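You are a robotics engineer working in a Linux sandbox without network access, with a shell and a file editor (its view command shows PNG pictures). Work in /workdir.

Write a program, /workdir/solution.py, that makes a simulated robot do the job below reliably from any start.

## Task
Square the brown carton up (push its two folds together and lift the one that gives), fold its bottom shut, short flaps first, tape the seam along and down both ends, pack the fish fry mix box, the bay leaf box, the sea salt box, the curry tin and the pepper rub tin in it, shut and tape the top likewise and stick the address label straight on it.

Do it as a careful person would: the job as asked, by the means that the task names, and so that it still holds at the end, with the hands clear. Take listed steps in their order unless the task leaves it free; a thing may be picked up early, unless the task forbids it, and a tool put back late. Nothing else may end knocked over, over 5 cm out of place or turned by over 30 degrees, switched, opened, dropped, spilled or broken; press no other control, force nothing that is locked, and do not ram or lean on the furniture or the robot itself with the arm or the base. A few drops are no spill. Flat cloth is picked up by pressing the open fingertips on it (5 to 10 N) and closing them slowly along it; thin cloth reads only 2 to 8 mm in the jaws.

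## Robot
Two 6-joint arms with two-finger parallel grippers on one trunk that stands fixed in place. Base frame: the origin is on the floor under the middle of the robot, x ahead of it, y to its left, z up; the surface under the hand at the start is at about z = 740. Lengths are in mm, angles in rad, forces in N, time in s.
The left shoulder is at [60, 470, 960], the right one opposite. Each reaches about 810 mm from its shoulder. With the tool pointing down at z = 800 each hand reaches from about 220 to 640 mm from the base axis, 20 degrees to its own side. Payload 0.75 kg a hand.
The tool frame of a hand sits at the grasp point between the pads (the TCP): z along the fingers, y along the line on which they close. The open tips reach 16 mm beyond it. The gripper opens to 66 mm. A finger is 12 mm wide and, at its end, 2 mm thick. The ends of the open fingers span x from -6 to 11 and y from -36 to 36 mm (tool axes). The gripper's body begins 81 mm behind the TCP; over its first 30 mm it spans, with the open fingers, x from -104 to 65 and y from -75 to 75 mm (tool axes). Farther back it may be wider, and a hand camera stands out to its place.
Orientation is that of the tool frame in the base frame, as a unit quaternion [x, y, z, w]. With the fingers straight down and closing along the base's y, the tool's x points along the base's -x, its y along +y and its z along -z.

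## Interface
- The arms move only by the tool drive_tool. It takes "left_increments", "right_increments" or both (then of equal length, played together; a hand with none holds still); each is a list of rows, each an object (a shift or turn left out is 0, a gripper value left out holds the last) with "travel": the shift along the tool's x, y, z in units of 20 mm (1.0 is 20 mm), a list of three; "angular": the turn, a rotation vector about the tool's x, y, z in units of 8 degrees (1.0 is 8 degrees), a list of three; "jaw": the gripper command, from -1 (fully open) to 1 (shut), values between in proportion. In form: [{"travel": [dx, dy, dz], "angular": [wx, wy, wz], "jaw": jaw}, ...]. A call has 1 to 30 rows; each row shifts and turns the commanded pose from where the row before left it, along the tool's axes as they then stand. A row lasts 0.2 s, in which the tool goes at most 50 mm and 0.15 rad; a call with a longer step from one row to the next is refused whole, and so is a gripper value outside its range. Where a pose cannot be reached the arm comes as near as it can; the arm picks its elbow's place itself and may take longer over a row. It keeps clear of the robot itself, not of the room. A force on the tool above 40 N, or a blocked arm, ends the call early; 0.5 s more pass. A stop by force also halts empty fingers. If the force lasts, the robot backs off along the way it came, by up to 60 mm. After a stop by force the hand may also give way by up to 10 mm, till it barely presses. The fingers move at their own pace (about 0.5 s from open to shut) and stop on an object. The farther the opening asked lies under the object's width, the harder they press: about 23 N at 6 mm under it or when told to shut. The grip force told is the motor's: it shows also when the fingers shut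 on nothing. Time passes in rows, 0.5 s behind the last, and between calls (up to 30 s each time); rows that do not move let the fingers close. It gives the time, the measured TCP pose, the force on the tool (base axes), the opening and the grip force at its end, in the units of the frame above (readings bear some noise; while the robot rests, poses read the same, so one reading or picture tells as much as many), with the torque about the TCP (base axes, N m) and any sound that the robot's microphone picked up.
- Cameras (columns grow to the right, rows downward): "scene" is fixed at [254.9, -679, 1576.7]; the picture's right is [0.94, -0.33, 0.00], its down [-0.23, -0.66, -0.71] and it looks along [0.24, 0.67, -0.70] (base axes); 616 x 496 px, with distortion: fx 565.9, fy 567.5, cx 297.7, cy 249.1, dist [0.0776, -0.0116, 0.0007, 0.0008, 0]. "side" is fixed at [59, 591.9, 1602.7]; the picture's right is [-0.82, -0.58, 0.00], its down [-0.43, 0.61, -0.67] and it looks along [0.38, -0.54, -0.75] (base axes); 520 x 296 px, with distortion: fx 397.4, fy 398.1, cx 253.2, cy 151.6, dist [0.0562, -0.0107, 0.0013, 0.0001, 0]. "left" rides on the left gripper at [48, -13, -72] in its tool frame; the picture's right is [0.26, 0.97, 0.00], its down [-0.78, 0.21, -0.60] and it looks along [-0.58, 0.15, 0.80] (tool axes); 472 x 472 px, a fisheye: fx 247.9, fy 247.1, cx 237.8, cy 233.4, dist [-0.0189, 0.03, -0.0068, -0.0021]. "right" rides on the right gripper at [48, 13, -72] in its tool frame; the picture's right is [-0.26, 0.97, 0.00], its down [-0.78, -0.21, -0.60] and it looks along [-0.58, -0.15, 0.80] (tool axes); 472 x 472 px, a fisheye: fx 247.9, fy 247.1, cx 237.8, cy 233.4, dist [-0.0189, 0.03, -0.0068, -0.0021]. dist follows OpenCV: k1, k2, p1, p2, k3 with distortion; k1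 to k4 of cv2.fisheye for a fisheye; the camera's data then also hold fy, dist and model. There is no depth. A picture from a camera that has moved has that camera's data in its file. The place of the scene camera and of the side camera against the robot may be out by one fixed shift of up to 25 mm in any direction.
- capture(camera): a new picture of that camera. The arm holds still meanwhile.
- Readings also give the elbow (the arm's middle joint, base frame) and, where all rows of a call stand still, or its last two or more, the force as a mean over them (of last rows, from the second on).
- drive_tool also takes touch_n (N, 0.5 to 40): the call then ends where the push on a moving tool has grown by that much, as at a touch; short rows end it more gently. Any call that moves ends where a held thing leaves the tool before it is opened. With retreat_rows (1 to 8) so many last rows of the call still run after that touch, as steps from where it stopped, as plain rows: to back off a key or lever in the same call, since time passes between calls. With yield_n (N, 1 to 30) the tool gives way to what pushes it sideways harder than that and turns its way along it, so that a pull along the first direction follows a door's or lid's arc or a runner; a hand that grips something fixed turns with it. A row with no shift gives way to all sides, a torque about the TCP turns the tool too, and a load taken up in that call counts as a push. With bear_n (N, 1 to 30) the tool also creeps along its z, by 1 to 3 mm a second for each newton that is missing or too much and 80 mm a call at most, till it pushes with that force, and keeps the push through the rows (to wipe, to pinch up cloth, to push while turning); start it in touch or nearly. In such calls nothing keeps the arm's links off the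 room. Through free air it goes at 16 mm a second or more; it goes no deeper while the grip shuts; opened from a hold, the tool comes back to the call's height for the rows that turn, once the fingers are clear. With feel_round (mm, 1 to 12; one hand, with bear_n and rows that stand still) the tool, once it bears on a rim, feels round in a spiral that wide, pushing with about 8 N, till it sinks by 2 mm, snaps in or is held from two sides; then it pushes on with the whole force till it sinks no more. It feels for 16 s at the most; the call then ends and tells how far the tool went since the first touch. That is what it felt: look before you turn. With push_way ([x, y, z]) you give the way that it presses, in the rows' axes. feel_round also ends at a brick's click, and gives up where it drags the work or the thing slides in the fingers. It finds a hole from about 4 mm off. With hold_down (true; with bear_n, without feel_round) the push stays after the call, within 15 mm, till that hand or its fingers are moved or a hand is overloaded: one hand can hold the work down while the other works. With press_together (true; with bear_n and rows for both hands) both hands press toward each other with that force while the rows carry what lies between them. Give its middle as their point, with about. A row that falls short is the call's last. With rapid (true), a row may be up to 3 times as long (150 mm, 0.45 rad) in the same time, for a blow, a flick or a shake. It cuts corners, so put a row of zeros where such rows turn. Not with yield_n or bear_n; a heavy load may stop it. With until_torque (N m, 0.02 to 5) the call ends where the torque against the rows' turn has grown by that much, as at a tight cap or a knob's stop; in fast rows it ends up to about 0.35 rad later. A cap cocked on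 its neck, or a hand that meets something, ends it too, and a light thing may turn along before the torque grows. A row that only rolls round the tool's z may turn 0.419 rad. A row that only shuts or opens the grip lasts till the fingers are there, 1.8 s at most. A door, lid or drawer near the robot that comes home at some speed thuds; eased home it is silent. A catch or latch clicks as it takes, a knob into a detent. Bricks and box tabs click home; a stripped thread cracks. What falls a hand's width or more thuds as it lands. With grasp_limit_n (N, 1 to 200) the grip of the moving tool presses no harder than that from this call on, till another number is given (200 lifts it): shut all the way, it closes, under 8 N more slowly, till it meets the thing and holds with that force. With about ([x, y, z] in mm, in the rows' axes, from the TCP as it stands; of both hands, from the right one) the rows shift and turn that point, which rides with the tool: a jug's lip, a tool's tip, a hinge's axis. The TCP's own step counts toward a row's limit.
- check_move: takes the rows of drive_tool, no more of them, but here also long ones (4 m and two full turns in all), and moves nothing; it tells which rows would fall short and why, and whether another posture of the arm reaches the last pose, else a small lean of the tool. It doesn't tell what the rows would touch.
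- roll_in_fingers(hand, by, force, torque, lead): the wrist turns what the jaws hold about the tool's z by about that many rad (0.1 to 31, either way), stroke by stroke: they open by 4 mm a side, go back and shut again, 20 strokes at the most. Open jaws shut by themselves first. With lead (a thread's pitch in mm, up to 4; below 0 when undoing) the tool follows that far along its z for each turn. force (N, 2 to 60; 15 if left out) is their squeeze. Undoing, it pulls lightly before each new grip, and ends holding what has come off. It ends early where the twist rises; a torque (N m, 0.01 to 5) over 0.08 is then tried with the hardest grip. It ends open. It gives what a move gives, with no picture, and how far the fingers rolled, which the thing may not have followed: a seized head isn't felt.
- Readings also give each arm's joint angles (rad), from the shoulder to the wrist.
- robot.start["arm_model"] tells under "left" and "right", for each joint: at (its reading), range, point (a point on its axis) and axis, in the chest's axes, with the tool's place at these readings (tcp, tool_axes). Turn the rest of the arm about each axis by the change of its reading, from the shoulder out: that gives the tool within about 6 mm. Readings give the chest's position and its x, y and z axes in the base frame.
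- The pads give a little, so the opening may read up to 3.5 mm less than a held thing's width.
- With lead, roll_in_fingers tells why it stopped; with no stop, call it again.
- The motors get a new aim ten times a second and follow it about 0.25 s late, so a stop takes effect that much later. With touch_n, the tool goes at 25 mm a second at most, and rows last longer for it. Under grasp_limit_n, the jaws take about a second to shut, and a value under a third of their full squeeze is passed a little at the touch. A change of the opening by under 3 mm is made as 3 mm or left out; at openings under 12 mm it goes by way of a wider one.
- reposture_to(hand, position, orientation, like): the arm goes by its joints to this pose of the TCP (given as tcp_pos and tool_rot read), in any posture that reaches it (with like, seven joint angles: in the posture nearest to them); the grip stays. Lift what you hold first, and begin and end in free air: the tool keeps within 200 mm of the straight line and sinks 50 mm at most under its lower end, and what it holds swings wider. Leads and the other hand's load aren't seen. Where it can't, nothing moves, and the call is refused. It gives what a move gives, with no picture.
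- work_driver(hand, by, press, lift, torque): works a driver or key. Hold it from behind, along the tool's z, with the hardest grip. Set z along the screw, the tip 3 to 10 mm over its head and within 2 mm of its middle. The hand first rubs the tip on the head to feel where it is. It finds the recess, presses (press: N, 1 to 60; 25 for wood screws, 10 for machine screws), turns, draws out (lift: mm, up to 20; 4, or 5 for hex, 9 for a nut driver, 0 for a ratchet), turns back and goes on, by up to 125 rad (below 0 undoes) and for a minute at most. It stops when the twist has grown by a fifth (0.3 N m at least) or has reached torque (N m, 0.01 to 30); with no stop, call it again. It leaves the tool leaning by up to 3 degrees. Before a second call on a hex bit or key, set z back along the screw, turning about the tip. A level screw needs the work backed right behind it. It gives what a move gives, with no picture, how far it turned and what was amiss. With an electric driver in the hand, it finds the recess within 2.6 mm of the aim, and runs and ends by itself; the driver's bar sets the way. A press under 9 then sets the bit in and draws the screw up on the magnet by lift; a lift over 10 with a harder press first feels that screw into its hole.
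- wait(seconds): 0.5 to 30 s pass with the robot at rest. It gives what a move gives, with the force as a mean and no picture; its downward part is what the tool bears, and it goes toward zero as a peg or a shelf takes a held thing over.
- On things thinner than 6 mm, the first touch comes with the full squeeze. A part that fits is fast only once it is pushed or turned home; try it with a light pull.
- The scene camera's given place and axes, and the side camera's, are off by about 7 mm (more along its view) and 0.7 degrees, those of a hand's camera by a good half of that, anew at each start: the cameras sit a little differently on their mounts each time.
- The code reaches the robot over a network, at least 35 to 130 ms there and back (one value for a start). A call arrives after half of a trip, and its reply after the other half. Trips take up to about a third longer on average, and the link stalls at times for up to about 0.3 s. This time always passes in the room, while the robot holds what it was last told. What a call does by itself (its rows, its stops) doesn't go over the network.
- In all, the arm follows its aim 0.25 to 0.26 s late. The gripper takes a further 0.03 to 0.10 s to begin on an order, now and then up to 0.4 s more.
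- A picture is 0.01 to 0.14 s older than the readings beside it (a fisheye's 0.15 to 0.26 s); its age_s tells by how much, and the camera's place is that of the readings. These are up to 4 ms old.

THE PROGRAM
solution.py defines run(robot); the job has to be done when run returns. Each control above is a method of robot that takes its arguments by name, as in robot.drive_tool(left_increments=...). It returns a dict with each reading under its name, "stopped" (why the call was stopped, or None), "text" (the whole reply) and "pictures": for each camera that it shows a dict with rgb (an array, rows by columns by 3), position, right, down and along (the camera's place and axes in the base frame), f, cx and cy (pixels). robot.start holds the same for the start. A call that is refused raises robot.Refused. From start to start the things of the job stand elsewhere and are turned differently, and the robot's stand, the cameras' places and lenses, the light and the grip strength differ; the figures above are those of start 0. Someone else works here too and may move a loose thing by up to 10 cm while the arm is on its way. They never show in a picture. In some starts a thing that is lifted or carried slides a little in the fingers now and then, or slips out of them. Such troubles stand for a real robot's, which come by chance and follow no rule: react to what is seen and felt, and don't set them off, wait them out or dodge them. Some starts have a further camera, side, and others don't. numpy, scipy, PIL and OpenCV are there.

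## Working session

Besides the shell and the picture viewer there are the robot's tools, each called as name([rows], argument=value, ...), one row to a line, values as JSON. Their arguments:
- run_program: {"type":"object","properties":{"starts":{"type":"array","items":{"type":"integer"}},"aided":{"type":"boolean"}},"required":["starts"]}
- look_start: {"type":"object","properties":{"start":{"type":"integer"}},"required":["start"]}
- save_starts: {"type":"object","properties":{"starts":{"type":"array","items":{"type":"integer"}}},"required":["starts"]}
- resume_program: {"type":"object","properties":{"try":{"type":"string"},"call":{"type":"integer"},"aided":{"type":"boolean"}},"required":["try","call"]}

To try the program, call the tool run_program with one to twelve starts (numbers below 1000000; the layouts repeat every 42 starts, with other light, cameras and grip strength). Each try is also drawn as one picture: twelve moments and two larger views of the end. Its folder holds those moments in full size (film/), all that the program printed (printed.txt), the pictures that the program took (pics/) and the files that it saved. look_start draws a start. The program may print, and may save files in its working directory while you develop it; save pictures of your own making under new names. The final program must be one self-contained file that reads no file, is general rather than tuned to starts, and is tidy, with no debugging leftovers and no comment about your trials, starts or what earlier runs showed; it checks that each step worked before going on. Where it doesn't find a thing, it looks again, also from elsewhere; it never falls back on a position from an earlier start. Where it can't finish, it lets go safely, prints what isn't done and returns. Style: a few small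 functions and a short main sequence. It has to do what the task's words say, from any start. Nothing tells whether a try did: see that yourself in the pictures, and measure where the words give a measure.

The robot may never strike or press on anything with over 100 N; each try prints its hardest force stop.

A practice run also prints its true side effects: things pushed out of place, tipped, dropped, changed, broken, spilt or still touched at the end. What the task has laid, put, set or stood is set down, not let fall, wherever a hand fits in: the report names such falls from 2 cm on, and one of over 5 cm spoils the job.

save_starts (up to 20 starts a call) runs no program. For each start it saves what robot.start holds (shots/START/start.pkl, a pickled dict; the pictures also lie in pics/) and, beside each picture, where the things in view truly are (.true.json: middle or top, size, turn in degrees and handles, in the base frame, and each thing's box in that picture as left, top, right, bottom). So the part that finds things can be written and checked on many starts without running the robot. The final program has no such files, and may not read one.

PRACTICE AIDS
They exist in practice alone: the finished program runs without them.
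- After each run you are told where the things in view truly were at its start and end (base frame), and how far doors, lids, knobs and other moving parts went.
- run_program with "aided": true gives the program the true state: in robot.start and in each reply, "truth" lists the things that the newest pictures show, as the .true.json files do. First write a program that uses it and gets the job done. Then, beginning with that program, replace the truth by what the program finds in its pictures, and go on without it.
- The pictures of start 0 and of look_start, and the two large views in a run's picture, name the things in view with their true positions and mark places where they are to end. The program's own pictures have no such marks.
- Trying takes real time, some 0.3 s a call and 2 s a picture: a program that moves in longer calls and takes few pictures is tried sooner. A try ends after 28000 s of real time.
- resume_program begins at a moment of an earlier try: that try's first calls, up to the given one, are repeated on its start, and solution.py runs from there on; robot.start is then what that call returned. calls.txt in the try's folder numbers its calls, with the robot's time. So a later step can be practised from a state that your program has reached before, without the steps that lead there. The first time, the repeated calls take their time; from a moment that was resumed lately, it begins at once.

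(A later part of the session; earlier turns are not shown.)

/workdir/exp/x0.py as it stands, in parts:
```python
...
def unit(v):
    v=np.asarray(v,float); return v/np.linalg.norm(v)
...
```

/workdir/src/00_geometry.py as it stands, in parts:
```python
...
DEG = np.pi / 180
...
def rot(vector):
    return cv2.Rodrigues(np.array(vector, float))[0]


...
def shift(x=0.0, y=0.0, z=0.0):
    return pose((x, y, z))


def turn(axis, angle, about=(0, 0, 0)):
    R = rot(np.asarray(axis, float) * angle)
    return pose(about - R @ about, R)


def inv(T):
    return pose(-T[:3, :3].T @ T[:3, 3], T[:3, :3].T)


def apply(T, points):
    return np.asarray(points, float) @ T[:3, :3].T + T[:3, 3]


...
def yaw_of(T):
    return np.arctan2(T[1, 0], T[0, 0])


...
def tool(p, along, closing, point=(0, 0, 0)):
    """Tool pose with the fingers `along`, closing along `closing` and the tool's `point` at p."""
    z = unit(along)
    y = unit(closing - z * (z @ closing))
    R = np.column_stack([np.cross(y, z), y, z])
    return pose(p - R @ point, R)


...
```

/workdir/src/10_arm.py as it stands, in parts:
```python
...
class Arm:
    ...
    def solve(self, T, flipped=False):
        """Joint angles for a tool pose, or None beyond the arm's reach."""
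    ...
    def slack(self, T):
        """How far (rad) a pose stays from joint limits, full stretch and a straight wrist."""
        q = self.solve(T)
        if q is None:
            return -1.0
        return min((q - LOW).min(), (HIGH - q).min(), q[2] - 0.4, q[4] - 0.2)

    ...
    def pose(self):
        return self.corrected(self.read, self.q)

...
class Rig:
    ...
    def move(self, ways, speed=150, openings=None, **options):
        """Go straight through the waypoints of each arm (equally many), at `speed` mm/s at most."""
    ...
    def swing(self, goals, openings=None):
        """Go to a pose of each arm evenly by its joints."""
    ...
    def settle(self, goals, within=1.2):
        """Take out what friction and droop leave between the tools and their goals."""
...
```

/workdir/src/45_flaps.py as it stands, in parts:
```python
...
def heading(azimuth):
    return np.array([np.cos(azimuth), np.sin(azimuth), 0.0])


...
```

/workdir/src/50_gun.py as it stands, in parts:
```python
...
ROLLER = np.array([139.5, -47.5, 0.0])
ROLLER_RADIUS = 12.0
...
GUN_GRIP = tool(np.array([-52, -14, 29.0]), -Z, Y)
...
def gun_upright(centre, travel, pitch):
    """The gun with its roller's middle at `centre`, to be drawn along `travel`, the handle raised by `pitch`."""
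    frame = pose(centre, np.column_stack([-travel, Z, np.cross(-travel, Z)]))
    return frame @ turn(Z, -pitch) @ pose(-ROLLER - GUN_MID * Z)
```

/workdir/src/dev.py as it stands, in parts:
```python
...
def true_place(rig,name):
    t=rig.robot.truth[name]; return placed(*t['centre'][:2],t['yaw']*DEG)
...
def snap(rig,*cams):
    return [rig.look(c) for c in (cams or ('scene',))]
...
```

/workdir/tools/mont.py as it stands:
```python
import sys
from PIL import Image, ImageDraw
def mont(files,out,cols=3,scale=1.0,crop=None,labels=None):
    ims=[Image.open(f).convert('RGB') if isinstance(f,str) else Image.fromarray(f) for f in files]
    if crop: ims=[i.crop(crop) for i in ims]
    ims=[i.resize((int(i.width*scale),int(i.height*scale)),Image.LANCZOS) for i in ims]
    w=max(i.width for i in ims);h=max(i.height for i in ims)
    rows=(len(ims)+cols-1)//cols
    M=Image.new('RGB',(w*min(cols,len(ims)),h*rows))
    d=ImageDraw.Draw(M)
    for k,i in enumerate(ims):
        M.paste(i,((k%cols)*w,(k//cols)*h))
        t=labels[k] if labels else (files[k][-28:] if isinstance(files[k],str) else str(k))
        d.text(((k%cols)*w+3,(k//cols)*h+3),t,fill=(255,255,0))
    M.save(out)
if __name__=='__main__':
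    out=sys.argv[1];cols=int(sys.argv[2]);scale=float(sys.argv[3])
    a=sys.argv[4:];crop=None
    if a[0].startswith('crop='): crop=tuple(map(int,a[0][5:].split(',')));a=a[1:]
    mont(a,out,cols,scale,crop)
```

```bash
cd /workdir && cat src/dev.py tools/build.py tools/last.sh tools/pics.sh tools/lib.py tools/clear.py tools/gunsearch.py; for f in gr1 tph tp2 tp8 tp9; do echo "### $f"; cat exp/$f.py; done
```

```text
# ---- DEV HARNESS
import pickle, base64, time, traceback
np.set_printoptions(precision=1, suppress=True, linewidth=200)
class Tap:
    def __init__(s, robot, n0=0):
        s.r=robot; s.n=n0; s.start=robot.start; s.Refused=robot.Refused; s.truth={}; s.t=robot.start.get('time_s'); s.keep(robot.start); s.log=[]
    def keep(s, rep):
        s.now={t['name']:t for t in rep.get('truth',[])}
        s.truth.update(s.now); s.t=rep.get('time_s',s.t)
    def __getattr__(s, name):
        def f(**kw):
            rep=getattr(s.r,name)(**kw); s.n+=1; s.keep(rep)
            s.log.append((s.n,name,{k:v for k,v in rep.items() if k not in('pictures','text')}))
            if rep.get('stopped'): print('  [%d] STOPPED'%s.n, rep['stopped'][:75])
            extra=[l for l in rep.get('text','').split('\n') if l and not l.startswith(('time_s','left_','right_','chest','taken','left joints','right joints','stopped','stops so far'))]
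            if extra: print('  [%d]'%s.n, ' | '.join(extra)[:260])
            return rep
        return f
def save(rig, job, tag=''):
    st=dict(arms={a.name:{k:v for k,v in a.__dict__.items()} for a in rig.arms}, rig={k:v for k,v in rig.__dict__.items() if k not in('robot','reply','left','right','arms')}, job=dict(job.__dict__), truth=rig.robot.truth)
    pickle.dump(st,open('state_%d.pkl'%rig.robot.n,'wb')); print('== CHECKPOINT',tag,'call',rig.robot.n,'t',rig.robot.t)
class Bag: pass
_note=Rig.note; DATA=[]
def _n(s,rep):
    r=_note(s,rep)
    if not r:
        for a in s.arms: DATA.append((s.robot.n,a.name,a.aim,a.read,a.q,a.force,rep[a.name+'_torque']))
    return r
Rig.note=_n
def boot(robot):
    if STATE is None: return Rig(Tap(robot)), (Job() if 'Job' in globals() else Bag())
    st=pickle.loads(base64.b64decode(STATE)); tap=Tap(robot,CALL0); tap.truth={**st['truth'],**tap.truth}
    rig=object.__new__(Rig); rig.robot=tap; rig.reply=robot.start
    for n in('left','right'):
        a=object.__new__(Arm); a.__dict__.update(st['arms'][n]); setattr(rig,n,a)
    rig.arms=(rig.left,rig.right); rig.__dict__.update(st['rig']); job=Job() if 'Job' in globals() else Bag(); job.__dict__.update(st['job'])
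    return rig, job
def true_place(rig,name):
    t=rig.robot.truth[name]; return placed(*t['centre'][:2],t['yaw']*DEG)
def tell(rig,tag=''):
    T=rig.robot.now; c=T.get('brown carton',{})
    ab=lambda n:''.join(w[0] for w in n.split()[2:]).upper()
    print('[%d] %s'%(rig.robot.n,tag),'C',c.get('centre'),c.get('yaw'),c.get('tilt'),' '.join('%s=%d'%(ab(n),t['now']) for n,t in sorted(T.items()) if 'now' in t and n.startswith('brown') and abs(t['now'])>=1),
          '| L',rig.left.pose[:3,3].round().astype(int),rig.left.force.round().astype(int),round(rig.left.opening),'R',rig.right.pose[:3,3].round().astype(int),rig.right.force.round().astype(int),round(rig.right.opening))
def snap(rig,*cams):
    return [rig.look(c) for c in (cams or ('scene',))]
def run(robot):
    import contextlib
    with open('out.txt','w') as f, contextlib.redirect_stdout(f):
        rig,job=boot(robot)
        try: experiment(rig,job)
        except Exception: print(traceback.format_exc()[-900:])
        save(rig,job,'end')
    pickle.dump(rig.robot.log,open('log.pkl','wb')); pickle.dump(DATA,open('data.pkl','wb'))
def true_box(rig,up=False):
    T=rig.robot.truth; c=T['brown carton']; u=np.array([np.cos(c['yaw']*DEG),np.sin(c['yaw']*DEG),0]); th=T['brown carton left wall']['now']*DEG
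    n=np.cross(Z,u)*(-1 if up else 1); p=np.array(c['centre'])+n*(2+85*np.sin(th))+u*85*np.cos(th)
    return placed(p[0],p[1],np.arctan2(-u[1],-u[0]),p[2])
def flaps(rig,t=''):
    T=rig.robot.now; c=T.get('brown carton',{})
    ab=lambda n:''.join(w[0] for w in n.split()[2:]).upper()
    print(rig.robot.n,t,'C',c.get('centre'),c.get('yaw'),c.get('tilt'),' '.join('%s=%.0f'%(ab(n),v['now']) for n,v in sorted(T.items()) if 'now' in v and n.startswith('brown') and abs(v['now'])>=1 and ab(n) not in('BW','RW')))
def track(rig,box,fn,goals,t='',**kw):
    w=path(goals); print('    slack',[round(float(min(a.slack(T) for T in w[a])),2) for a in w],end=' ')
    rig.move(w,**kw); flaps(rig,t)
#!/usr/bin/env python3
# build.py [exp/file.py [run_dir call]]  -> solution.py  (no args: final program)
import sys,glob,base64
src=''.join(open(f).read() for f in sorted(glob.glob('/workdir/src/[0-9]*.py')))
if len(sys.argv)>1:
    st='None';c=0
    if len(sys.argv)>2:
        c=int(sys.argv[3]); st=repr(base64.b64encode(open(f'/workdir/runs/{sys.argv[2]}/state_{c}.pkl','rb').read()).decode())
    src+=open('/workdir/src/dev.py').read()+f'\nSTATE={st}\nCALL0={c}\n'+open(sys.argv[1]).read()
compile(src,'s','exec'); open('/workdir/solution.py','w').write(src)
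#!/bin/bash
# print printed.txt of the newest run(s)
n=$(ls /workdir/runs | tail -1 | cut -d_ -f1); for d in /workdir/runs/${n}_*; do echo "## $d"; cut -c1-${1:-260} $d/out.txt $d/printed.txt 2>/dev/null| sed "s/np.float64//g; s/\.0,/,/g; s/\.0\]/]/g; s/  */ /g"; done
#!/bin/bash
# pics.sh cols scale [pattern] [lastN]: montage of the newest run's pictures
d=${RUN:-$(ls -d /workdir/runs/* | tail -1)}
python3 /workdir/tools/mont.py /workdir/v/a.png $1 $2 $(ls $d/pics/*${3}*.png | grep -v '/000_' | tail -${4:-12})
import glob,json,pickle,sys
from PIL import Image
sys.path.insert(0,'/workdir/tools')
from mont import mont
for _f in sorted(glob.glob('/workdir/src/[0-9]*.py')): exec(compile(open(_f).read(),_f,'exec'))
np.set_printoptions(precision=2,suppress=True,linewidth=200)
class Fake:
    def __init__(s,n=0): s.start=pickle.load(open(f'/workdir/shots/{n}/start.pkl','rb'))
def loadpic(path):
    d=json.load(open(path.replace('.png','.json'))); d['rgb']=np.array(Image.open(path).convert('RGB')); return d
def asview(d):
    v=object.__new__(View); v.__dict__.update(d); return v
def rect(v,o,ex,ey,w,h,res=1.0,gain=1.0,step=None):
    U,V=np.meshgrid((np.arange(int(w/res))-w/res/2)*res,(np.arange(int(h/res))-h/res/2)*res)
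    m=v.project(np.array(o,float)+U[...,None]*np.array(ex,float)+V[...,None]*np.array(ey,float)).astype(np.float32)
    im=cv2.remap(v.rgb,m[...,0],m[...,1],cv2.INTER_CUBIC); im=(255*(im/255.)**(1/gain)).astype(np.uint8)
    if step:
        H,W=im.shape[:2]; o=im.copy()
        for k in range(-60,61):
            x=int(W/2+k*step/res);y=int(H/2+k*step/res); c=(0,255,255) if k%5==0 else (255,255,255)
            cv2.line(o,(x,0),(x,H),c,1);cv2.line(o,(0,y),(W,y),c,1)
        im=cv2.addWeighted(im,.7,o,.3,0)
    return im
def newest(): 
    return sorted(glob.glob('/workdir/runs/*'))[-1]
# offline clearance model (exec after lib.py)
def box_pts(lo,hi,step=7):
    g=[np.linspace(a,b,max(2,int(np.ceil((b-a)/step))+1)) for a,b in zip(lo,hi)]
    P=np.stack(np.meshgrid(*g,indexing='ij'),-1).reshape(-1,3)
    return P[((P==np.array(lo))|(P==np.array(hi))).any(1)]
BODY=[((-30,-76,-106),(25,76,-77)),((35,-25,-111),(65,25,-62)),((-104,-28,-132),(-58,28,-90)),((-60,-35,-135),(35,35,-100)),((-28,-28,-215),(28,28,-135))]
_body=np.vstack([box_pts(a,b,9) for a,b in BODY])
def finger_pts(opening,zmax=16):
    P=[]
    for z in np.arange(zmax,-78,-4.):
        x0,x1=np.interp(-z,[-16,60,78],[-3,-28,-28]),np.interp(-z,[-16,60,78],[11,33,25])
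        t=np.interp(-z,[-16,6,40],[2.5,7,26])
        for x in np.linspace(x0,x1,5):
            for s in(1,-1): P+=[(x,s*opening/2,z),(x,s*(opening/2+t),z)]
    return np.array(P)
def hand_pts(opening,zmax=16): return np.vstack([finger_pts(opening,zmax),_body])
def sd_box(P,T,lo,hi):
    Q=apply(inv(T),P); d=np.maximum(np.array(lo)-Q,Q-np.array(hi))
    return np.linalg.norm(np.maximum(d,0),axis=1)+np.minimum(d.max(1),0)
def carton_boxes(C,short=(0,0),long=(0,0),below=85):
    """C: body centre, x seam, z up. angles in deg for (+,-) sides"""
    B={'w+x':(C,(120,-85,-50-below),(124,85,46.5)),'w-x':(C,(-124,-85,-50-below),(-120,85,46.5)),'w+y':(C,(-120,85,-50-below),(120,89,50.5)),'w-y':(C,(-120,-89,-50-below),(120,-85,50.5))}
    for s,a,b,n in zip((1,-1),short,long,'+-'):
        B['s'+n]=(C@shift(s*122,0,46.5)@turn(Y,-s*a*DEG),(-2,-82,0),(2,82,85))
        B['l'+n]=(C@shift(0,s*87,50.5)@turn(X,s*b*DEG),(-118,-2,0),(118,2,85))
    return B
def clear(T,boxes,opening=66,zmax=16):
    P=apply(T,hand_pts(opening,zmax)); return {k:sd_box(P,*b).min() for k,b in boxes.items()}
def hands_clear(A,B,oa=66,ob=66):
    P=apply(A,hand_pts(oa)); Q=apply(B,hand_pts(ob))
    from scipy.spatial import cKDTree
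    return cKDTree(P).query(Q)[0].min()
rig0=Rig(Fake(27)); AL,AR=rig0.arms
exec(open('/workdir/tools/lib.py').read()); exec(open('/workdir/tools/clear.py').read())
R=AR
def grip(cam,lean,u0=-52,z0=22):
    # cam=+1: camera toward handle end (natural); -1: toward nose. lean>0: wrist toward handle end
    d=np.array([np.sin(lean*DEG),0,-np.cos(lean*DEG)])
    return tool(np.array([u0,-14,z0]),d,cam*Y)
def qslack(q):
    return min((q-LOW).min(),(HIGH-q).min(),q[2]-0.4,abs(q[4])-0.2)
def pslack(Ts,flipped):
    qs=[R.solve(T,flipped) for T in Ts]
    if any(q is None for q in qs): return -1
    qs=np.array(qs)
    if len(qs)>1 and np.abs(np.diff(qs,axis=0)).max()>2.0: return -0.5
    return min(qslack(q) for q in qs)
def tape_path(B,H,p1=100,p2=28,n=3):
    key=np.array([(-150,-5,p1),(-136,60,p1),(-110,64,85),(0,64,70),(120,64,40),(136,45,p2),(130,-5,p2),(136,-5,62)],float)
    P=np.vstack([np.linspace(a,b,n,endpoint=False) for a,b in zip(key,key[1:])]+[key[-1:]])
    return [gun_upright(apply(B,(x,0,z)),B[:3,0],p*DEG)@H for x,z,p in P]
HP=hand_pts(22)[::3]
GP=np.vstack([box_pts((-153,-26,14),(-35,-2,44),15),np.array([(32+52*np.cos(a),10.5+52*np.sin(a),z) for a in np.arange(0,6.28,.3) for z in(0,58)])])
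def stand_clear(Ts,H):
    m=1e9
    for T in Ts:
        P=np.vstack([apply(T,HP),apply(T@inv(H),GP)]); m=min(m,np.maximum(P[:,0]-172,P[:,2]-836).min(),P[:,2].min()-740+20)
    return m
if __name__=='__main__':
  for cam in(1,-1):
    for lean in(-20,0,25,45):
      H=grip(cam,lean)
      pick=[[round(pslack([placed(413,-445,y*DEG)@H],f),1) for y in(-25,0,25)] for f in(False,True)]
      print('cam',cam,'lean',lean,'pick',pick)
      for f in(False,True):
        row=[]
        for az in range(0,360,15):
            best=max((min(pslack(tape_path(placed(x,y,az*DEG,z),H),f) for z in(875.5,792.5)),x,y) for x in(380,440) for y in(-130,-50))
            if best[0]>0.05: row.append('%d:%.2f(%d,%d)'%(az,*best))
        print('    flipped' if f else '    normal ',' '.join(row))
### gr1
def true_gun(rig,Gexp):
    t=rig.robot.now.get('red tape gun')
    if not t: return None
    u=unit(np.array(t['centre'])-np.array(t['handles'][0])); return t,u
def experiment(rig,job):
    L,R=rig.arms
    rig.move({a:shift(z=150)@a.goal for a in rig.arms})
    for zt,tilt,u0 in ((29,20,-52),(19,20,-52),(18,0,-56),(21,-30,-50)):
        H=tool(np.array([u0,-14,zt]),-Z,Y)@turn(Y,tilt*DEG)
        G=true_place(rig,'red tape gun')
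        rig.swing({R:shift(z=120)@G@H},openings={R:50})
        rig.move({R:shift(z=30)@G@H})
        rig.move({R:G@H},speed=60); rig.settle({R:G@H})
        rig.grip({R:0}); H=inv(G)@R.pose; print('GRIP',zt,tilt,H[:3,3],R.opening,rig.reply['right_grip_force'])
        w=[gun_rolled(G,t,-30*DEG)@H for t in np.linspace(.1,1,10)]
        c=apply(gun_rolled(G,1,-30*DEG),ROLLER+29*Z); tr=-heading(-30*DEG)
        at=lambda dz,p:gun_upright(np.array([c[0],c[1],752+dz]),tr,p*DEG)@H
        print([round(R.slack(T),2) for T in w+[at(25,35)]])
        rig.move({R:w+[at(30,60),at(30,35)]},speed=120); u1=None
        for dz in (20,10,0,-15,-30,-45,-60,30):
            rig.move({R:at(dz,35)},speed=60); Ge=R.pose@inv(H); t,u=true_gun(rig,Ge); u=u@Ge[:3,:3]
            print(dz,'z %.0f'%(apply(Ge,ROLLER+29*Z)[2]-752),'M',(Ge[:3,:3].T@rig.reply['right_torque']*100).round(),'Fz',R.force[2],'twist %.0f %.0f'%(np.arctan2(u[1],u[0])/DEG,np.arcsin(u[2])/DEG),t['tilt'],R.opening)
        rig.move({R:[at(30,60)]+w[::-1]+[G@H]},speed=120); rig.grip({R:50}); rig.move({R:shift(z=100)@R.goal})
### tph
def gt(rig,tag,B,H):
    R=rig.right; t=rig.robot.now.get('red tape gun',{}); G=R.pose@inv(H); c=rig.robot.now.get('brown carton',{})
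    print(rig.robot.n,tag,'off',np.array(t.get('centre',[0,0,0]))-apply(G,(0,0,29)),t.get('yaw'),t.get('tilt'),'roller',apply(inv(B)@G,ROLLER+29*Z),'F',R.force@B[:3,:3],round(R.opening),c.get('centre'),c.get('yaw'),[k for k in rig.robot.now if 'tape' in k and k!='red tape gun'])
def experiment(rig,job):
    L,R=rig.arms; H=job.H; B=job.box
    def at(x,z,p): return gun_upright(apply(B,(x,0,z)),B[:3,0],p*DEG)@H
    def go(ps,t,speed=50,**k):
        rig.move({R:[at(*p) for p in ps]},speed=speed,**k); G=inv(B)@R.pose@inv(H); g=rig.robot.now.get('red tape gun',{})
        print(rig.robot.n,t,ps[-1],'roller',apply(G,ROLLER+29*Z),'pitch %.0f'%(np.arctan2(-G[2,0],-G[0,0])/DEG),'off',apply(inv(B),g.get('centre',[0,0,0]))-apply(G,(0,0,29)),'M',(B[:3,:3].T@rig.reply['right_torque']*100).round(),'F',(R.force@B[:3,:3]).round(),rig.robot.now['brown carton']['centre'],R.opening,round(R.slack(at(*ps[-1])),2))
        return rig.reply.get('heard')
### tp2
def gt(rig,tag,B,H):
    R=rig.right; t=rig.robot.now.get('red tape gun',{}); G=R.pose@inv(H); c=rig.robot.now.get('brown carton',{})
    print(rig.robot.n,tag,'off',np.array(t.get('centre',[0,0,0]))-apply(G,(0,0,29)),t.get('yaw'),t.get('tilt'),'roller',apply(inv(B)@G,ROLLER+29*Z),'F',R.force@B[:3,:3],round(R.opening),c.get('centre'),c.get('yaw'),[k for k in rig.robot.now if 'tape' in k and k!='red tape gun'])
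def side_flap(box,arm,x,angle,force,el=50):
    out=-arm.side*Y
    p,n=on_flap(87*out+50.5*Z,out,angle*DEG,55)
    return arm.pressing(box@fingertips(p+x*X,out,el*DEG,n),-force*box[:3,:3]@n)
def experiment(rig,job):
    L,R=rig.arms; job.H=H=GUN_GRIP@turn(Y,20*DEG); B=job.box
    def go(g,t,**k): track(rig,0,0,g,t,**k)
    rig.move({a:shift(z=130)@a.goal for a in rig.arms})
    rig.swing({R:shift(z=50)@side_flap(B,R,20,35,0),L:shift(z=60)@on_roof(B,L,70,10,0)},openings={R:0})
    go([{R:side_flap(B,R,20,f,F)} for f,F in((35,0),(50,2),(70,5),(90,10))],'near',speed=80)
    go([{L:on_roof(B,L,70,f,F)} for f,F in((10,0),(25,1),(45,6),(60,6),(75,7),(90,10))],'far',speed=80)
    rig.move({R:shift(z=100)@R.goal}); flaps(rig); job.box=B=true_box(rig); print(L.force)
    G=true_place(rig,'red tape gun')
    rig.swing({R:shift(z=200)@G@H},openings={R:50})
    rig.move({R:shift(z=40)@G@H})
    rig.move({R:G@H},speed=60); rig.settle({R:G@H})
    rig.grip({R:0}); gt(rig,'shut',B,H); snap(rig,R)
    G=R.pose@inv(H); G=placed(*G[:2,3],yaw_of(G))
    w=[gun_rolled(G,t,-30*DEG)@H for t in np.linspace(.1,1,10)]; print([round(R.slack(T),2) for T in w])
    rig.move({R:w},speed=120); gt(rig,'rolled',B,H)
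    rig.move({R:shift(z=30)@R.goal}); gt(rig,'lift',B,H)
    at=lambda x,z,p:gun_upright(apply(B,(x,0,z)),B[:3,0],p*DEG)@H
    w=[between(R.goal,at(-200,-10,90),t) for t in np.linspace(.1,1,10)]; print([round(R.slack(T),2) for T in w])
    rig.move({R:w},speed=100); gt(rig,'near',B,H); rig.settle({R:at(-165,-10,92)}); gt(rig,'near',B,H); snap(rig,R,L,'side','scene')
### tp8
def gt(rig,tag,B,H):
    R=rig.right; t=rig.robot.now.get('red tape gun',{}); G=R.pose@inv(H); c=rig.robot.now.get('brown carton',{})
    print(rig.robot.n,tag,'off',np.array(t.get('centre',[0,0,0]))-apply(G,(0,0,29)),t.get('yaw'),t.get('tilt'),'roller',apply(inv(B)@G,ROLLER+29*Z),'F',R.force@B[:3,:3],round(R.opening),c.get('centre'),c.get('yaw'),[k for k in rig.robot.now if 'tape' in k and k!='red tape gun'])
def experiment(rig,job):
    L,R=rig.arms; H=job.H; B=job.box
    def at(x,z,p): return gun_upright(apply(B,(x,0,z)),B[:3,0],p*DEG)@H
    def go(ps,t,speed=50,**k):
        rig.move({R:[at(*p) for p in ps]},speed=speed,**k); G=inv(B)@R.pose@inv(H); g=rig.robot.now.get('red tape gun',{})
        print(rig.robot.n,t,ps[-1],'roller',apply(G,ROLLER+29*Z),'pitch %.0f'%(np.arctan2(-G[2,0],-G[0,0])/DEG),'off',apply(inv(B),g.get('centre',[0,0,0]))-apply(G,(0,0,29)),'M',(B[:3,:3].T@rig.reply['right_torque']*100).round(),'F',(R.force@B[:3,:3]).round(),rig.robot.now['brown carton']['centre'],R.opening,round(R.slack(at(*ps[-1])),2))
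        return rig.reply.get('heard')
    go([(-170,10,108)],'pitch')
    for x in range(-150,-80,4):
        if go([(x,10,108)],'press',30): break
    snap(rig,'side')
    for z in (25,40,55): go([(x,z,108)],'up',30)
    snap(rig,'side')
    go([(-160,80,108)],'off',30); snap(rig,'side')
### tp9
def gt(rig,tag,B,H):
    R=rig.right; t=rig.robot.now.get('red tape gun',{}); G=R.pose@inv(H); c=rig.robot.now.get('brown carton',{})
    print(rig.robot.n,tag,'off',np.array(t.get('centre',[0,0,0]))-apply(G,(0,0,29)),t.get('yaw'),t.get('tilt'),'roller',apply(inv(B)@G,ROLLER+29*Z),'F',R.force@B[:3,:3],round(R.opening),c.get('centre'),c.get('yaw'),[k for k in rig.robot.now if 'tape' in k and k!='red tape gun'])
def experiment(rig,job):
    L,R=rig.arms; H=job.H; B=job.box
    def at(x,z,p): return gun_upright(apply(B,(x,0,z)),B[:3,0],p*DEG)@H
    def go(ps,t,speed=50,**k):
        rig.move({R:[at(*p) for p in ps]},speed=speed,**k); G=inv(B)@R.pose@inv(H); g=rig.robot.now.get('red tape gun',{})
        print(rig.robot.n,t,ps[-1],'roller',apply(G,ROLLER+29*Z),'pitch %.0f'%(np.arctan2(-G[2,0],-G[0,0])/DEG),'off',apply(inv(B),g.get('centre',[0,0,0]))-apply(G,(0,0,29)),'M',(B[:3,:3].T@rig.reply['right_torque']*100).round(),'F',(R.force@B[:3,:3]).round(),rig.robot.now['brown carton']['centre'],R.opening,round(R.slack(at(*ps[-1])),2))
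        return rig.reply.get('heard')
    go([(-170,110,88),(-100,110,78)],'over',100)
    go([(-100,84,78)],'down',30)
    for z in range(76,40,-2):
        if go([(-100,z,78)],'press',30): break
    for x in (-96,-92,-88,-84,-80,-76,-72,-68,-64,-60,-56,-52): go([(x,z,78)],'pull',30)
    snap(rig,'side')
```

View /workdir/start0/pics/000_scene.png

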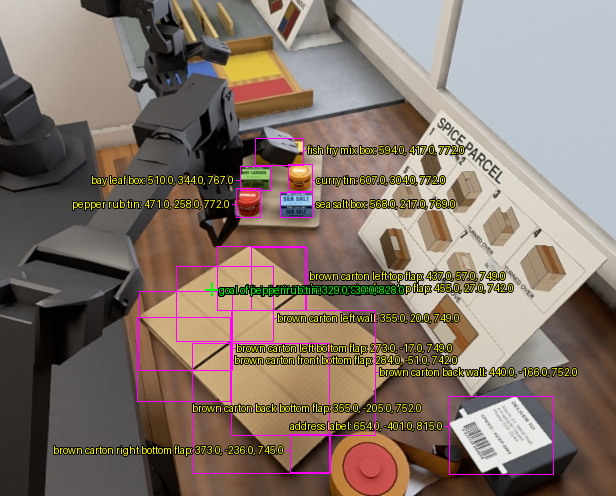

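```bash
cd /workdir && ls runs | tail -20; ls v; ls runs/052_start27/pics runs/057_start27/pics runs/058_start27/pics; cat runs/060_start27/out.txt | cut -c1-200 | head -50
```

```text
041_start27
042_start27
043_start27
044_start27
045_start27
046_start27
047_start27
048_start27
049_start27
050_start27
051_start27
052_start27
053_start27
054_start27
055_start27
056_start27
057_start27
058_start27
059_start27
060_start27
a.png
b.png
idfit.pkl
runs/052_start27/pics:
105_side.json
105_side.png
123_right.json
123_right.png
131_right.json
131_right.png
132_left.json
132_left.png
133_side.json
133_side.png
134_scene.json
134_scene.png

runs/057_start27/pics:
169_left.json
169_left.png
180_scene.json
180_scene.png
187_scene.json
187_scene.png
189_scene.json
189_scene.png
191_scene.json
191_scene.png

runs/058_start27/pics:
137_scene.json
137_scene.png
158_side.json
158_side.png
163_side.json
163_side.png
165_side.json
165_side.png
GRIP 29 20 [-53.5 -14.1  27.6] 21.6 25.3
[np.float64(0.75), np.float64(0.75), np.float64(0.75), np.float64(0.73), np.float64(0.71), np.float64(0.69), np.float64(0.65), np.float64(0.59), np.float64(0.52), np.float64(0.45), np.float64(0.32)]
20 z 15 M [  7.   7. -46.] Fz -0.3 twist 10 2 89 21.6
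10 z 4 M [  9.   7. -45.] Fz 1.3 twist 9 1 89 21.6
0 z -0 M [ 1. -4. 16.] Fz 4.4 twist 10 2 90 21.9
-15 z -10 M [ 1.  2. 50.] Fz 7.2 twist 14 2 90 22.3
-30 z -25 M [ 0.  2. 68.] Fz 7.7 twist 19 2 91 23.7
-45 z -37 M [ 1. -9. 82.] Fz 8.4 twist 24 -0 95 25.3
-60 z -46 M [ -97. -213.  158.] Fz 22.1 twist 26 -1 99 26.2
30 z 14 M [-19. -13. -16.] Fz -10.8 twist 10 -1 92 21.9
GRIP 19 20 [-53.7 -14.2  16.9] 21.6 24.7
[np.float64(0.71), np.float64(0.71), np.float64(0.71), np.float64(0.7), np.float64(0.68), np.float64(0.66), np.float64(0.64), np.float64(0.61), np.float64(0.56), np.float64(0.49), np.float64(0.35)]
20 z 15 M [ 11.  10. -45.] Fz 0.2 twist 10 1 88 21.6
10 z 4 M [  7.   1. -33.] Fz 2.4 twist 10 1 89 21.6
0 z 1 M [ -6. -14.  39.] Fz 5.6 twist 10 -0 90 21.9
-15 z -9 M [ -7. -11.  70.] Fz 7.7 twist 14 -1 90 22.3
-30 z -23 M [  1. -11.  89.] Fz 8.4 twist 20 -3 93 23.9
-45 z -37 M [12. -8. 98.] Fz 7.9 twist 24 -6 98 25.3
-60 z -44 M [  -5. -125.  207.] Fz 17.3 twist 26 -7 100 26.0
30 z 14 M [-17. -12. -18.] Fz -11.3 twist 9 -9 101 21.9
GRIP 18 0 [-57.  -13.4  17.2] 21.6 25.3
[np.float64(0.35), np.float64(0.42), np.float64(0.52), np.float64(0.62), np.float64(0.72), np.float64(0.81), np.float64(0.85), np.float64(0.83), np.float64(0.79), np.float64(0.76), np.float64(0.66)]
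20 z 14 M [-13.  -7. -40.] Fz -0.2 twist 10 3 86 20.9
10 z 3 M [-11. -12. -40.] Fz -0.8 twist 9 3 86 20.9
0 z -2 M [-15. -10.  20.] Fz 4.9 twist 10 2 87 20.9
-15 z -11 M [-10.  -5.  54.] Fz 6.8 twist 13 3 87 21.6
-30 z -24 M [-9. -0. 73.] Fz 6.9 twist 18 3 87 22.3
-45 z -37 M [ -9. -11.  84.] Fz 8.5 twist 22 2 89 23.9
-60 z -51 M [-22. -27. 107.] Fz 8.8 twist 27 1 91 25.5
30 z 16 M [ 14.  10. -18.] Fz -10.8 twist 10 3 90 19.6
GRIP 21 -30 [-50.4 -14.1  20. ] 21.6 24.9
[np.float64(0.04), np.float64(-0.04), np.float64(-0.08), np.float64(-0.06), np.float64(0.03), np.float64(0.14), np.float64(0.25), np.float64(0.36), np.float64(0.46), np.float64(0.56), np.float64(0.56)
  [107] right hand out of reach, approached as far as the arm can: row 2 (row 2: joint 6 at its end (1 is at the shoulder); short by 4.0 mm and 0.052 rad)
  [108] right hand out of reach, approached as far as the arm can: row 1 (row 1: joint 6 at its end (1 is at the shoulder); short by 4.0 mm and 0.052 rad)
20 z 12 M [-73.  16.  80.] Fz -2.9 twist 10 1 3 21.6
  [109] right hand out of reach, approached as far as the arm can: row 1 (row 1: joint 6 at its end (1 is at the shoulder); short by 4.0 mm and 0.052 rad)
10 z 13 M [-63. -13.  85.] Fz -3.9 twist 10 1 4 21.6
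  [110] right hand out of reach, approached as far as the arm can: row 1 (row 1: joint 6 at its end (1 is at the shoulder); short by 3.0 mm and 0.052 rad)
0 z 13 M [-59. -11.  82.] Fz -4.2 twist 10 1 4 21.6
  [111] right hand out of reach, approached as far as the arm can: row 1 (row 1: joint 6 at its end (1 is at the shoulder); short by 2.0 mm and 0.052 rad)
-15 z 14 M [-54. -16.  79.] Fz -4.2 twist 10 0 5 21.6
  [112] right hand out of reach, approached as far as the arm can: row 1 (row 1: joint 6 at its end (1 is at the shoulder); short by 3.0 mm and 0.052 rad)
-30 z 15 M [-75. -18.  99.] Fz -0.4 twist 10 1 5 21.6
  [113] right hand out of reach, approached as far as the arm can: row 1 (row 1: joint 6 at its end (1 is at the shoulder); short by 2.0 mm and 0.052 rad)
-45 z 15 M [-84.  -6. 117.] Fz -0.9 twist 10 0 5 21.6
  [114] right hand out of reach, approached as far as the arm can: row 1 (row 1: joint 6 at its end (1 is at the shoulder); short by 2.0 mm and 0.052 rad)
-60 z 16 M [-62. -14.  92.] Fz -2.3 twist 9 0 6 21.6
  [115] right hand out of reach, approached as far as the arm can: row 1 (row 1: joint 6 at its end (1 is at the shoulder); short by 4.0 mm and 0.052 rad)
30 z 17 M [-51. -10.  62.] Fz -2.0 twist 10 -0 7 21.6
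  [116] right hand out of reach, approached as far as the arm can: row 1 (row 1: joint 6 at its end (1 is at the shoulder); short by 7.0 mm and 0.07 rad)
```

```bash
cd /workdir && python3 tools/mont.py v/a.png 3 1.2 runs/052_start27/pics/123_right.png runs/052_start27/pics/131_right.png runs/052_start27/pics/132_left.png runs/052_start27/pics/133_side.png runs/052_start27/pics/134_scene.png runs/057_start27/pics/191_scene.png
```

```text
(no output)
```

View /workdir/v/a.png

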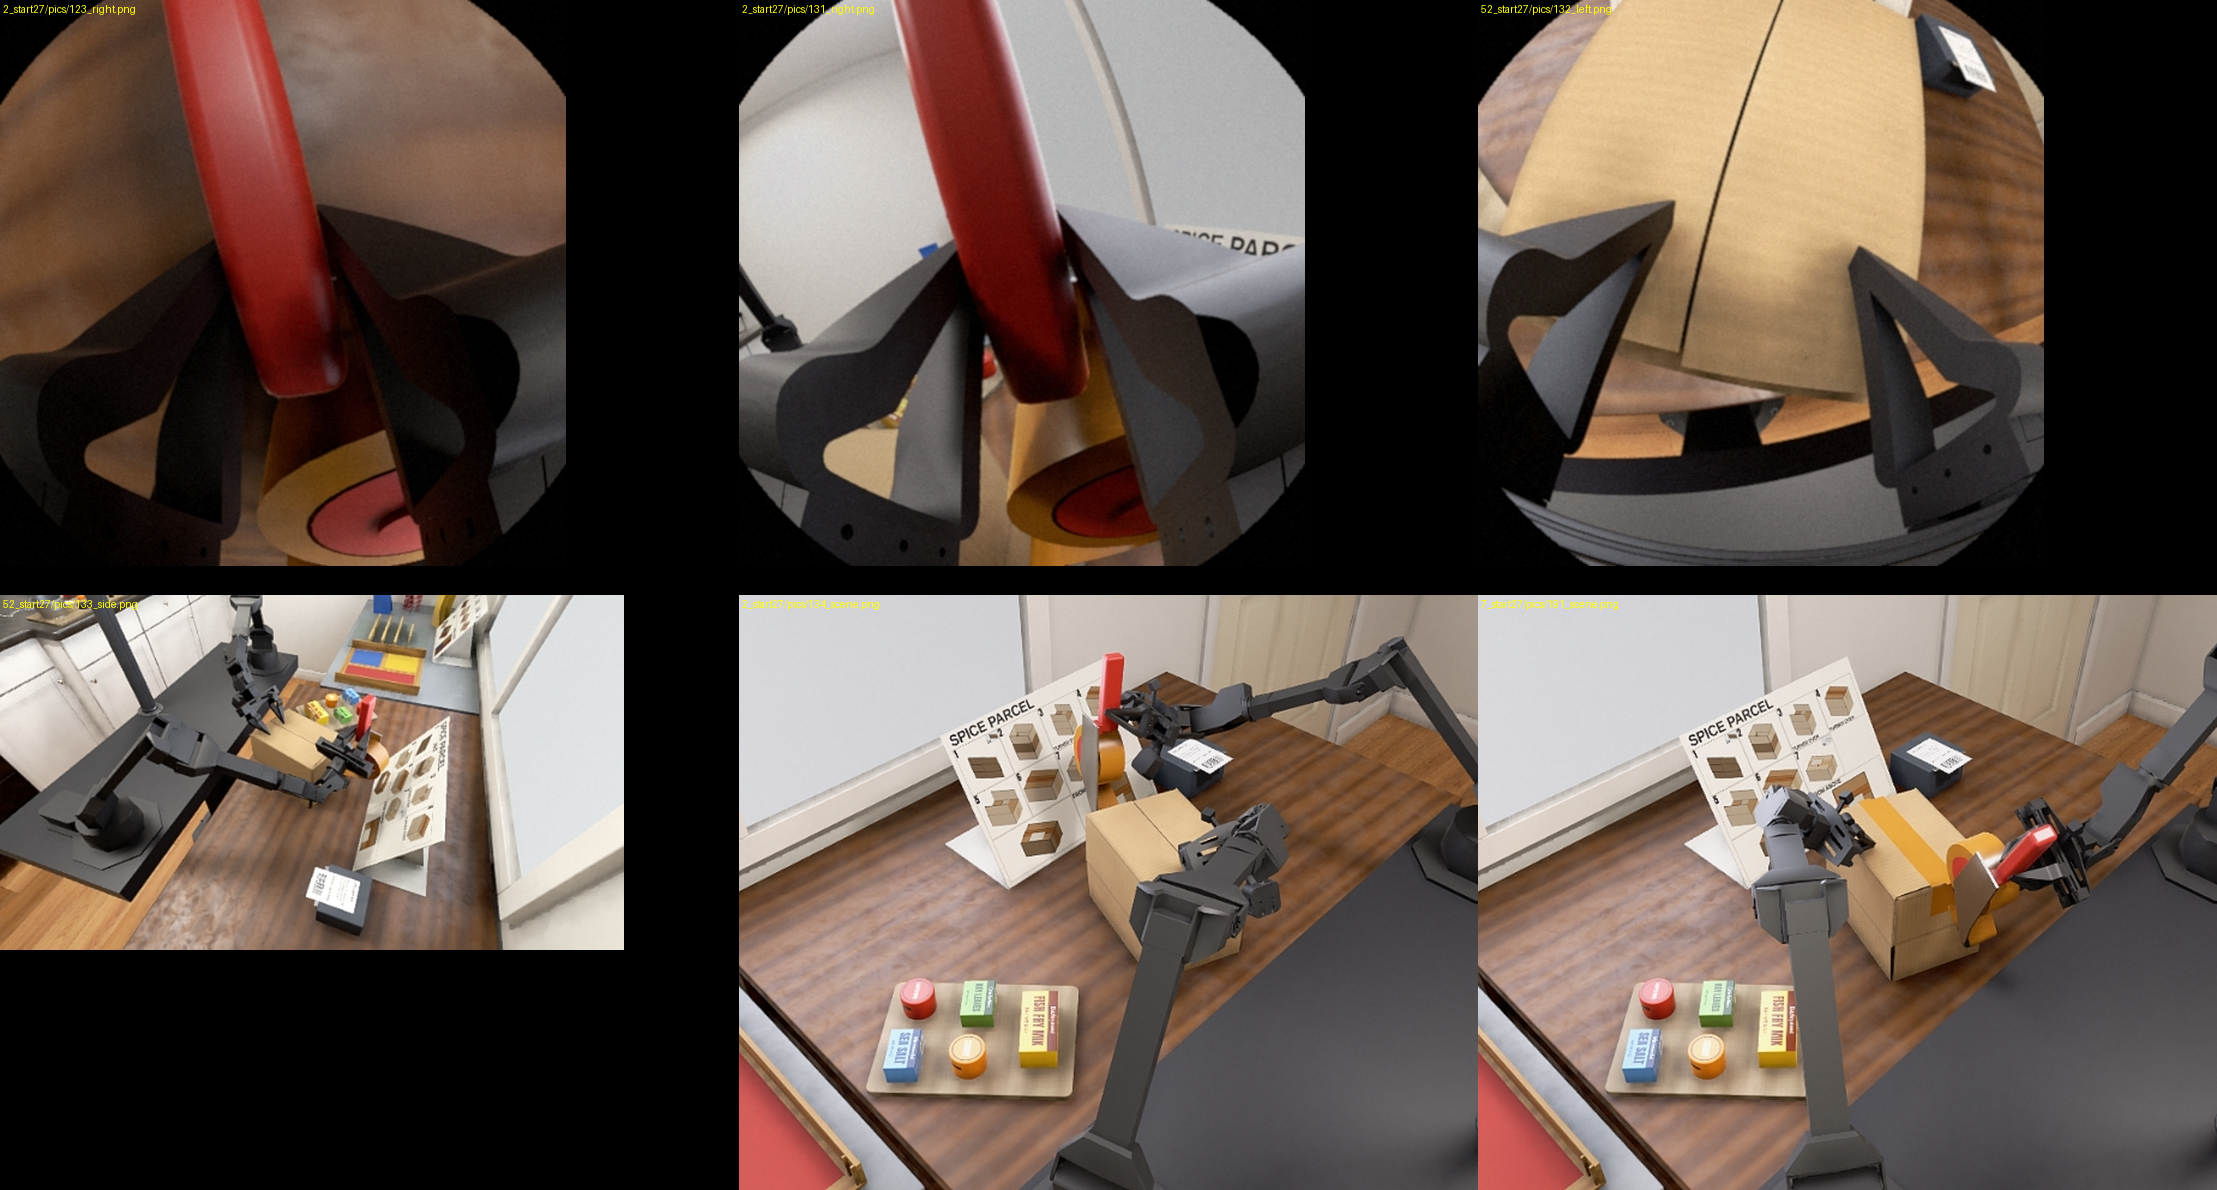

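```bash
cd /workdir && cat > exp/gr2.py <<'EOF'
def true_gun(rig,Gexp):
    t=rig.robot.now.get('red tape gun')
    if not t: return None
    u=unit(np.array(t['centre'])-np.array(t['handles'][0])); return t,u
def grip(cam,lean,u0=-52,z0=22):
    d=np.array([np.sin(lean*DEG),0,-np.cos(lean*DEG)])
    return tool(np.array([u0,-14,z0]),d,cam*Y)
def rolled(G,roll,pitch,yaw):
    rim=apply(G,ROLLER-ROLLER_RADIUS*Y)
    return pose(rim,rot(Z*yaw))@turn(X,roll*DEG)@shift(y=12)@turn(Z,-pitch*DEG)@pose(-ROLLER)
def experiment(rig,job):
    L,R=rig.arms
    rig.move({a:shift(z=150)@a.goal for a in rig.arms})
    G=true_place(rig,'red tape gun'); H=GUN_GRIP; print(G[:3,3],yaw_of(G)/DEG)
    rig.swing({R:shift(z=120)@G@H},openings={R:50})
    rig.move({R:shift(z=30)@G@H}); rig.move({R:G@H},speed=60); rig.settle({R:G@H}); rig.grip({R:0})
    G2=turn(Z,-35*DEG-yaw_of(G),apply(G,(32,10,0)))@G
    rig.move({R:shift(z=3)@G2@H},speed=60); rig.grip({R:50}); rig.move({R:shift(z=150)@R.goal})
    for lean,z0 in ((42,22),(35,20)):
        H=grip(-1,lean,-52,z0)
        G=true_place(rig,'red tape gun'); print(G[:3,3],yaw_of(G)/DEG,R.solve(G@H))
        rig.swing({R:shift(z=150)@G@H},openings={R:50})
        rig.move({R:shift(z=30)@G@H})
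        rig.move({R:G@H},speed=60); rig.settle({R:G@H})
        rig.grip({R:0}); H=inv(G)@R.pose; print('GRIP',lean,H[:3,3],R.opening,rig.reply['right_grip_force']); snap(rig,R,'side')
        y0=yaw_of(G); y1=-70*DEG
        w=[rolled(G,90*t,35*t,y0+(y1-y0)*t)@H for t in np.linspace(.1,1,10)]
        c=apply(w[-1]@inv(H),ROLLER+29*Z); tr=-heading(y1)
        at=lambda dz,p:gun_upright(np.array([c[0],c[1],752+dz]),tr,p*DEG)@H
        print([round(float(R.slack(T)),2) for T in w+[at(25,35)]])
        rig.move({R:w+[at(30,35)]},speed=120); u1=None
        for dz in (20,10,0,-10,-20,-30,-45,30):
            rig.move({R:at(dz,35)},speed=60); Ge=R.pose@inv(H); t,u=true_gun(rig,Ge); u=u@Ge[:3,:3]
            print(dz,'z %.0f'%(apply(Ge,ROLLER+29*Z)[2]-752),'M',(Ge[:3,:3].T@rig.reply['right_torque']*100).round(),'Fz',R.force[2],'twist %.0f %.0f'%(np.arctan2(u[1],u[0])/DEG,np.arcsin(u[2])/DEG),t['tilt'],R.opening)
            if dz==-30: snap(rig,R,'side')
        rig.move({R:w[::-1]+[G@H]},speed=120); rig.grip({R:50}); rig.move({R:shift(z=100)@R.goal})
EOF
python3 tools/build.py exp/gr2.py 006_start27 39
```

```text
(no output)
```

resume_program(try="006_start27", call=39, aided=true)

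```text
start 27: the program ran to its end; ended at 135 s after 58 calls; force stops 0; side effects: none; picture: runs/061_start27/film.png
truly, at the start (base frame, mm): brown carton middle [395.0, -45.0, 742.0], turned -90.0 degrees; fish fry mix box middle [375.0, 275.0, 772.0], turned 135.0 degrees; brown carton inside top [350.0, -45.0, 828.0], turned -90.0 degrees; bay leaf box middle [482.0, 306.0, 767.0], turned 135.0 degrees; sea salt box middle [483.0, 446.0, 769.0], turned 135.0 degrees; curry tin middle [412.0, 383.0, 772.0], turned 132.0 degrees; pepper rub tin middle [554.0, 368.0, 772.0], turned 132.0 degrees; address label middle [639.0, -430.0, 815.0], turned -90.0 degrees; brown carton front bottom flap middle [301.0, -45.0, 742.0], turned to 0.0 degrees (shut 90.0, open 0.0); brown carton left bottom flap middle [305.0, -10.0, 749.0], turned to 0.0 degrees (shut 90.0, open 0.0); brown carton left wall middle [395.0, -10.0, 749.0], turned to 2.0 degrees (shut 90.0, open 0.0); brown carton back bottom flap middle [301.0, -215.0, 752.0], turned to 0.0 degrees (shut 90.0, open 0.0); brown carton back wall middle [395.0, -215.0, 752.0], turned to 178.0 degrees (shut 90.0, open 0.0); seasoning board middle [445.0, 339.0, 746.0], turned 132.0 degrees; brown carton left top flap middle [485.0, -10.0, 749.0], turned to 0.0 degrees (shut 90.0, open 0.0); brown carton front top flap middle [489.0, -45.0, 742.0], turned to 0.0 degrees (shut 90.0, open 0.0)
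truly, at the end (base frame, mm): brown carton middle [398.0, -40.0, 742.0], turned -91.0 degrees; fish fry mix box middle [375.0, 275.0, 772.0], turned 135.0 degrees; brown carton inside top [353.0, -40.0, 828.0], turned -91.0 degrees; bay leaf box middle [482.0, 306.0, 767.0], turned 135.0 degrees; sea salt box middle [483.0, 446.0, 769.0], turned 135.0 degrees; curry tin middle [412.0, 383.0, 772.0], turned 132.0 degrees; pepper rub tin middle [554.0, 368.0, 772.0], turned 132.0 degrees; address label middle [639.0, -430.0, 815.0], turned -90.0 degrees; red tape gun middle [418.0, -421.0, 769.0], turned -35.0 degrees; brown carton right wall middle [395.0, -246.0, 745.0], turned to 2.0 degrees (shut 90.0, open 0.0); brown carton right bottom flap middle [305.0, -244.0, 745.0], turned to -0.0 degrees (shut 90.0, open 0.0); brown carton back wall middle [395.0, -210.0, 752.0], turned to 178.0 degrees (shut 90.0, open 0.0); brown carton back bottom flap middle [302.0, -209.0, 752.0], turned to 0.0 degrees (shut 90.0, open 0.0); brown carton right top flap middle [485.0, -247.0, 745.0], turned to -0.0 degrees (shut 90.0, open 0.0); brown carton back top flap middle [489.0, -212.0, 752.0], turned to 0.0 degrees (shut 90.0, open 0.0); label feeder middle [665.0, -430.0, 777.0], turned -90.0 degrees
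truly, parts that move: brown carton front bottom flap turns from 90 (shut) to 0 (open) degrees: 0 at the start, 0 to 0 on the way, 0 at the end; brown carton left bottom flap turns from 90 (shut) to 0 (open) degrees: 0 at the start, 0 to 0 on the way, 0 at the end; brown carton left wall turns from 90 (shut) to 0 (open) degrees: 2 at the start, 2 to 2 on the way, 2 at the end; brown carton back bottom flap turns from 90 (shut) to 0 (open) degrees: 0 at the start, 0 to 0 on the way, 0 at the end; brown carton back wall turns from 90 (shut) to 0 (open) degrees: 178 at the start, 178 to 178 on the way, 178 at the end; brown carton left top flap turns from 90 (shut) to 0 (open) degrees: 0 at the start, 0 to 0 on the way, 0 at the end; brown carton front top flap turns from 90 (shut) to 0 (open) degrees: 0 at the start, 0 to 0 on the way, 0 at the end; brown carton back top flap turns from 90 (shut) to 0 (open) degrees: 0 at the start, 0 to 0 on the way, 0 at the end
```

```bash
cd /workdir && tools/last.sh 200; tools/pics.sh 4 0.9
```

```text
## /workdir/runs/061_start27
[ 410. -450. 740.] 0.0
[ 405. -426. 740.] -34.00000000000001 [ 0.6 0.4 2.5 -1.7 0.7 -0.2]
GRIP 42 [-51.1 -13.5 21.6] 21.9 24.9
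[0.49, 0.47, 0.46, 0.46, 0.45, 0.46, 0.48, 0.53, 0.53, 0.46, 0.47]
20 z 15 M [-20. -6. -38.] Fz 1.1 twist 10 2 89 21.9
10 z 6 M [-17. -10. -40.] Fz 0.4 twist 10 2 89 21.9
0 z -0 M [-10. -13. 5.] Fz 3.6 twist 10 2 89 21.9
-10 z -4 M [-4. -3. 60.] Fz 6.2 twist 12 2 90 22.1
-20 z -13 M [-7. -7. 79.] Fz 6.7 twist 15 2 90 22.5
-30 z -20 M [ -8. 6. 117.] Fz 9.1 twist 17 2 89 23.7
-45 z -34 M [-26. 14. 133.] Fz 8.8 twist 23 4 80 26.0
30 z 20 M [ 16. 10. -25.] Fz -10.2 twist 10 2 89 21.9
[ 413. -424. 740.] -35.0 [ 0.6 0.4 2.5 -1.6 0.6 -0.5]
GRIP 35 [-51.9 -16. 18.9] 21.9 24.7
[0.33, 0.31, 0.3, 0.3, 0.31, 0.34, 0.4, 0.49, 0.49, 0.43, 0.43]
20 z 14 M [-15. -11. -34.] Fz 1.1 twist 10 3 88 21.9
10 z 5 M [-10. -11. -36.] Fz 1.6 twist 10 2 88 21.9
0 z 1 M [-11. -12. 15.] Fz 2.5 twist 10 3 88 21.9
-10 z -3 M [-9. -7. 68.] Fz 6.4 twist 12 3 88 22.1
-20 z -13 M [-3. -1. 88.] Fz 6.4 twist 15 4 88 23.2
-30 z -22 M [-7. -1. 94.] Fz 7.3 twist 19 4 86 24.4
-45 z -37 M [-21. -4. 99.] Fz 8.3 twist 24 7 79 26.0
30 z 19 M [ 22. 8. -26.] Fz -10.1 twist 10 7 84 21.9
== CHECKPOINT end call 97 t 135.0
```

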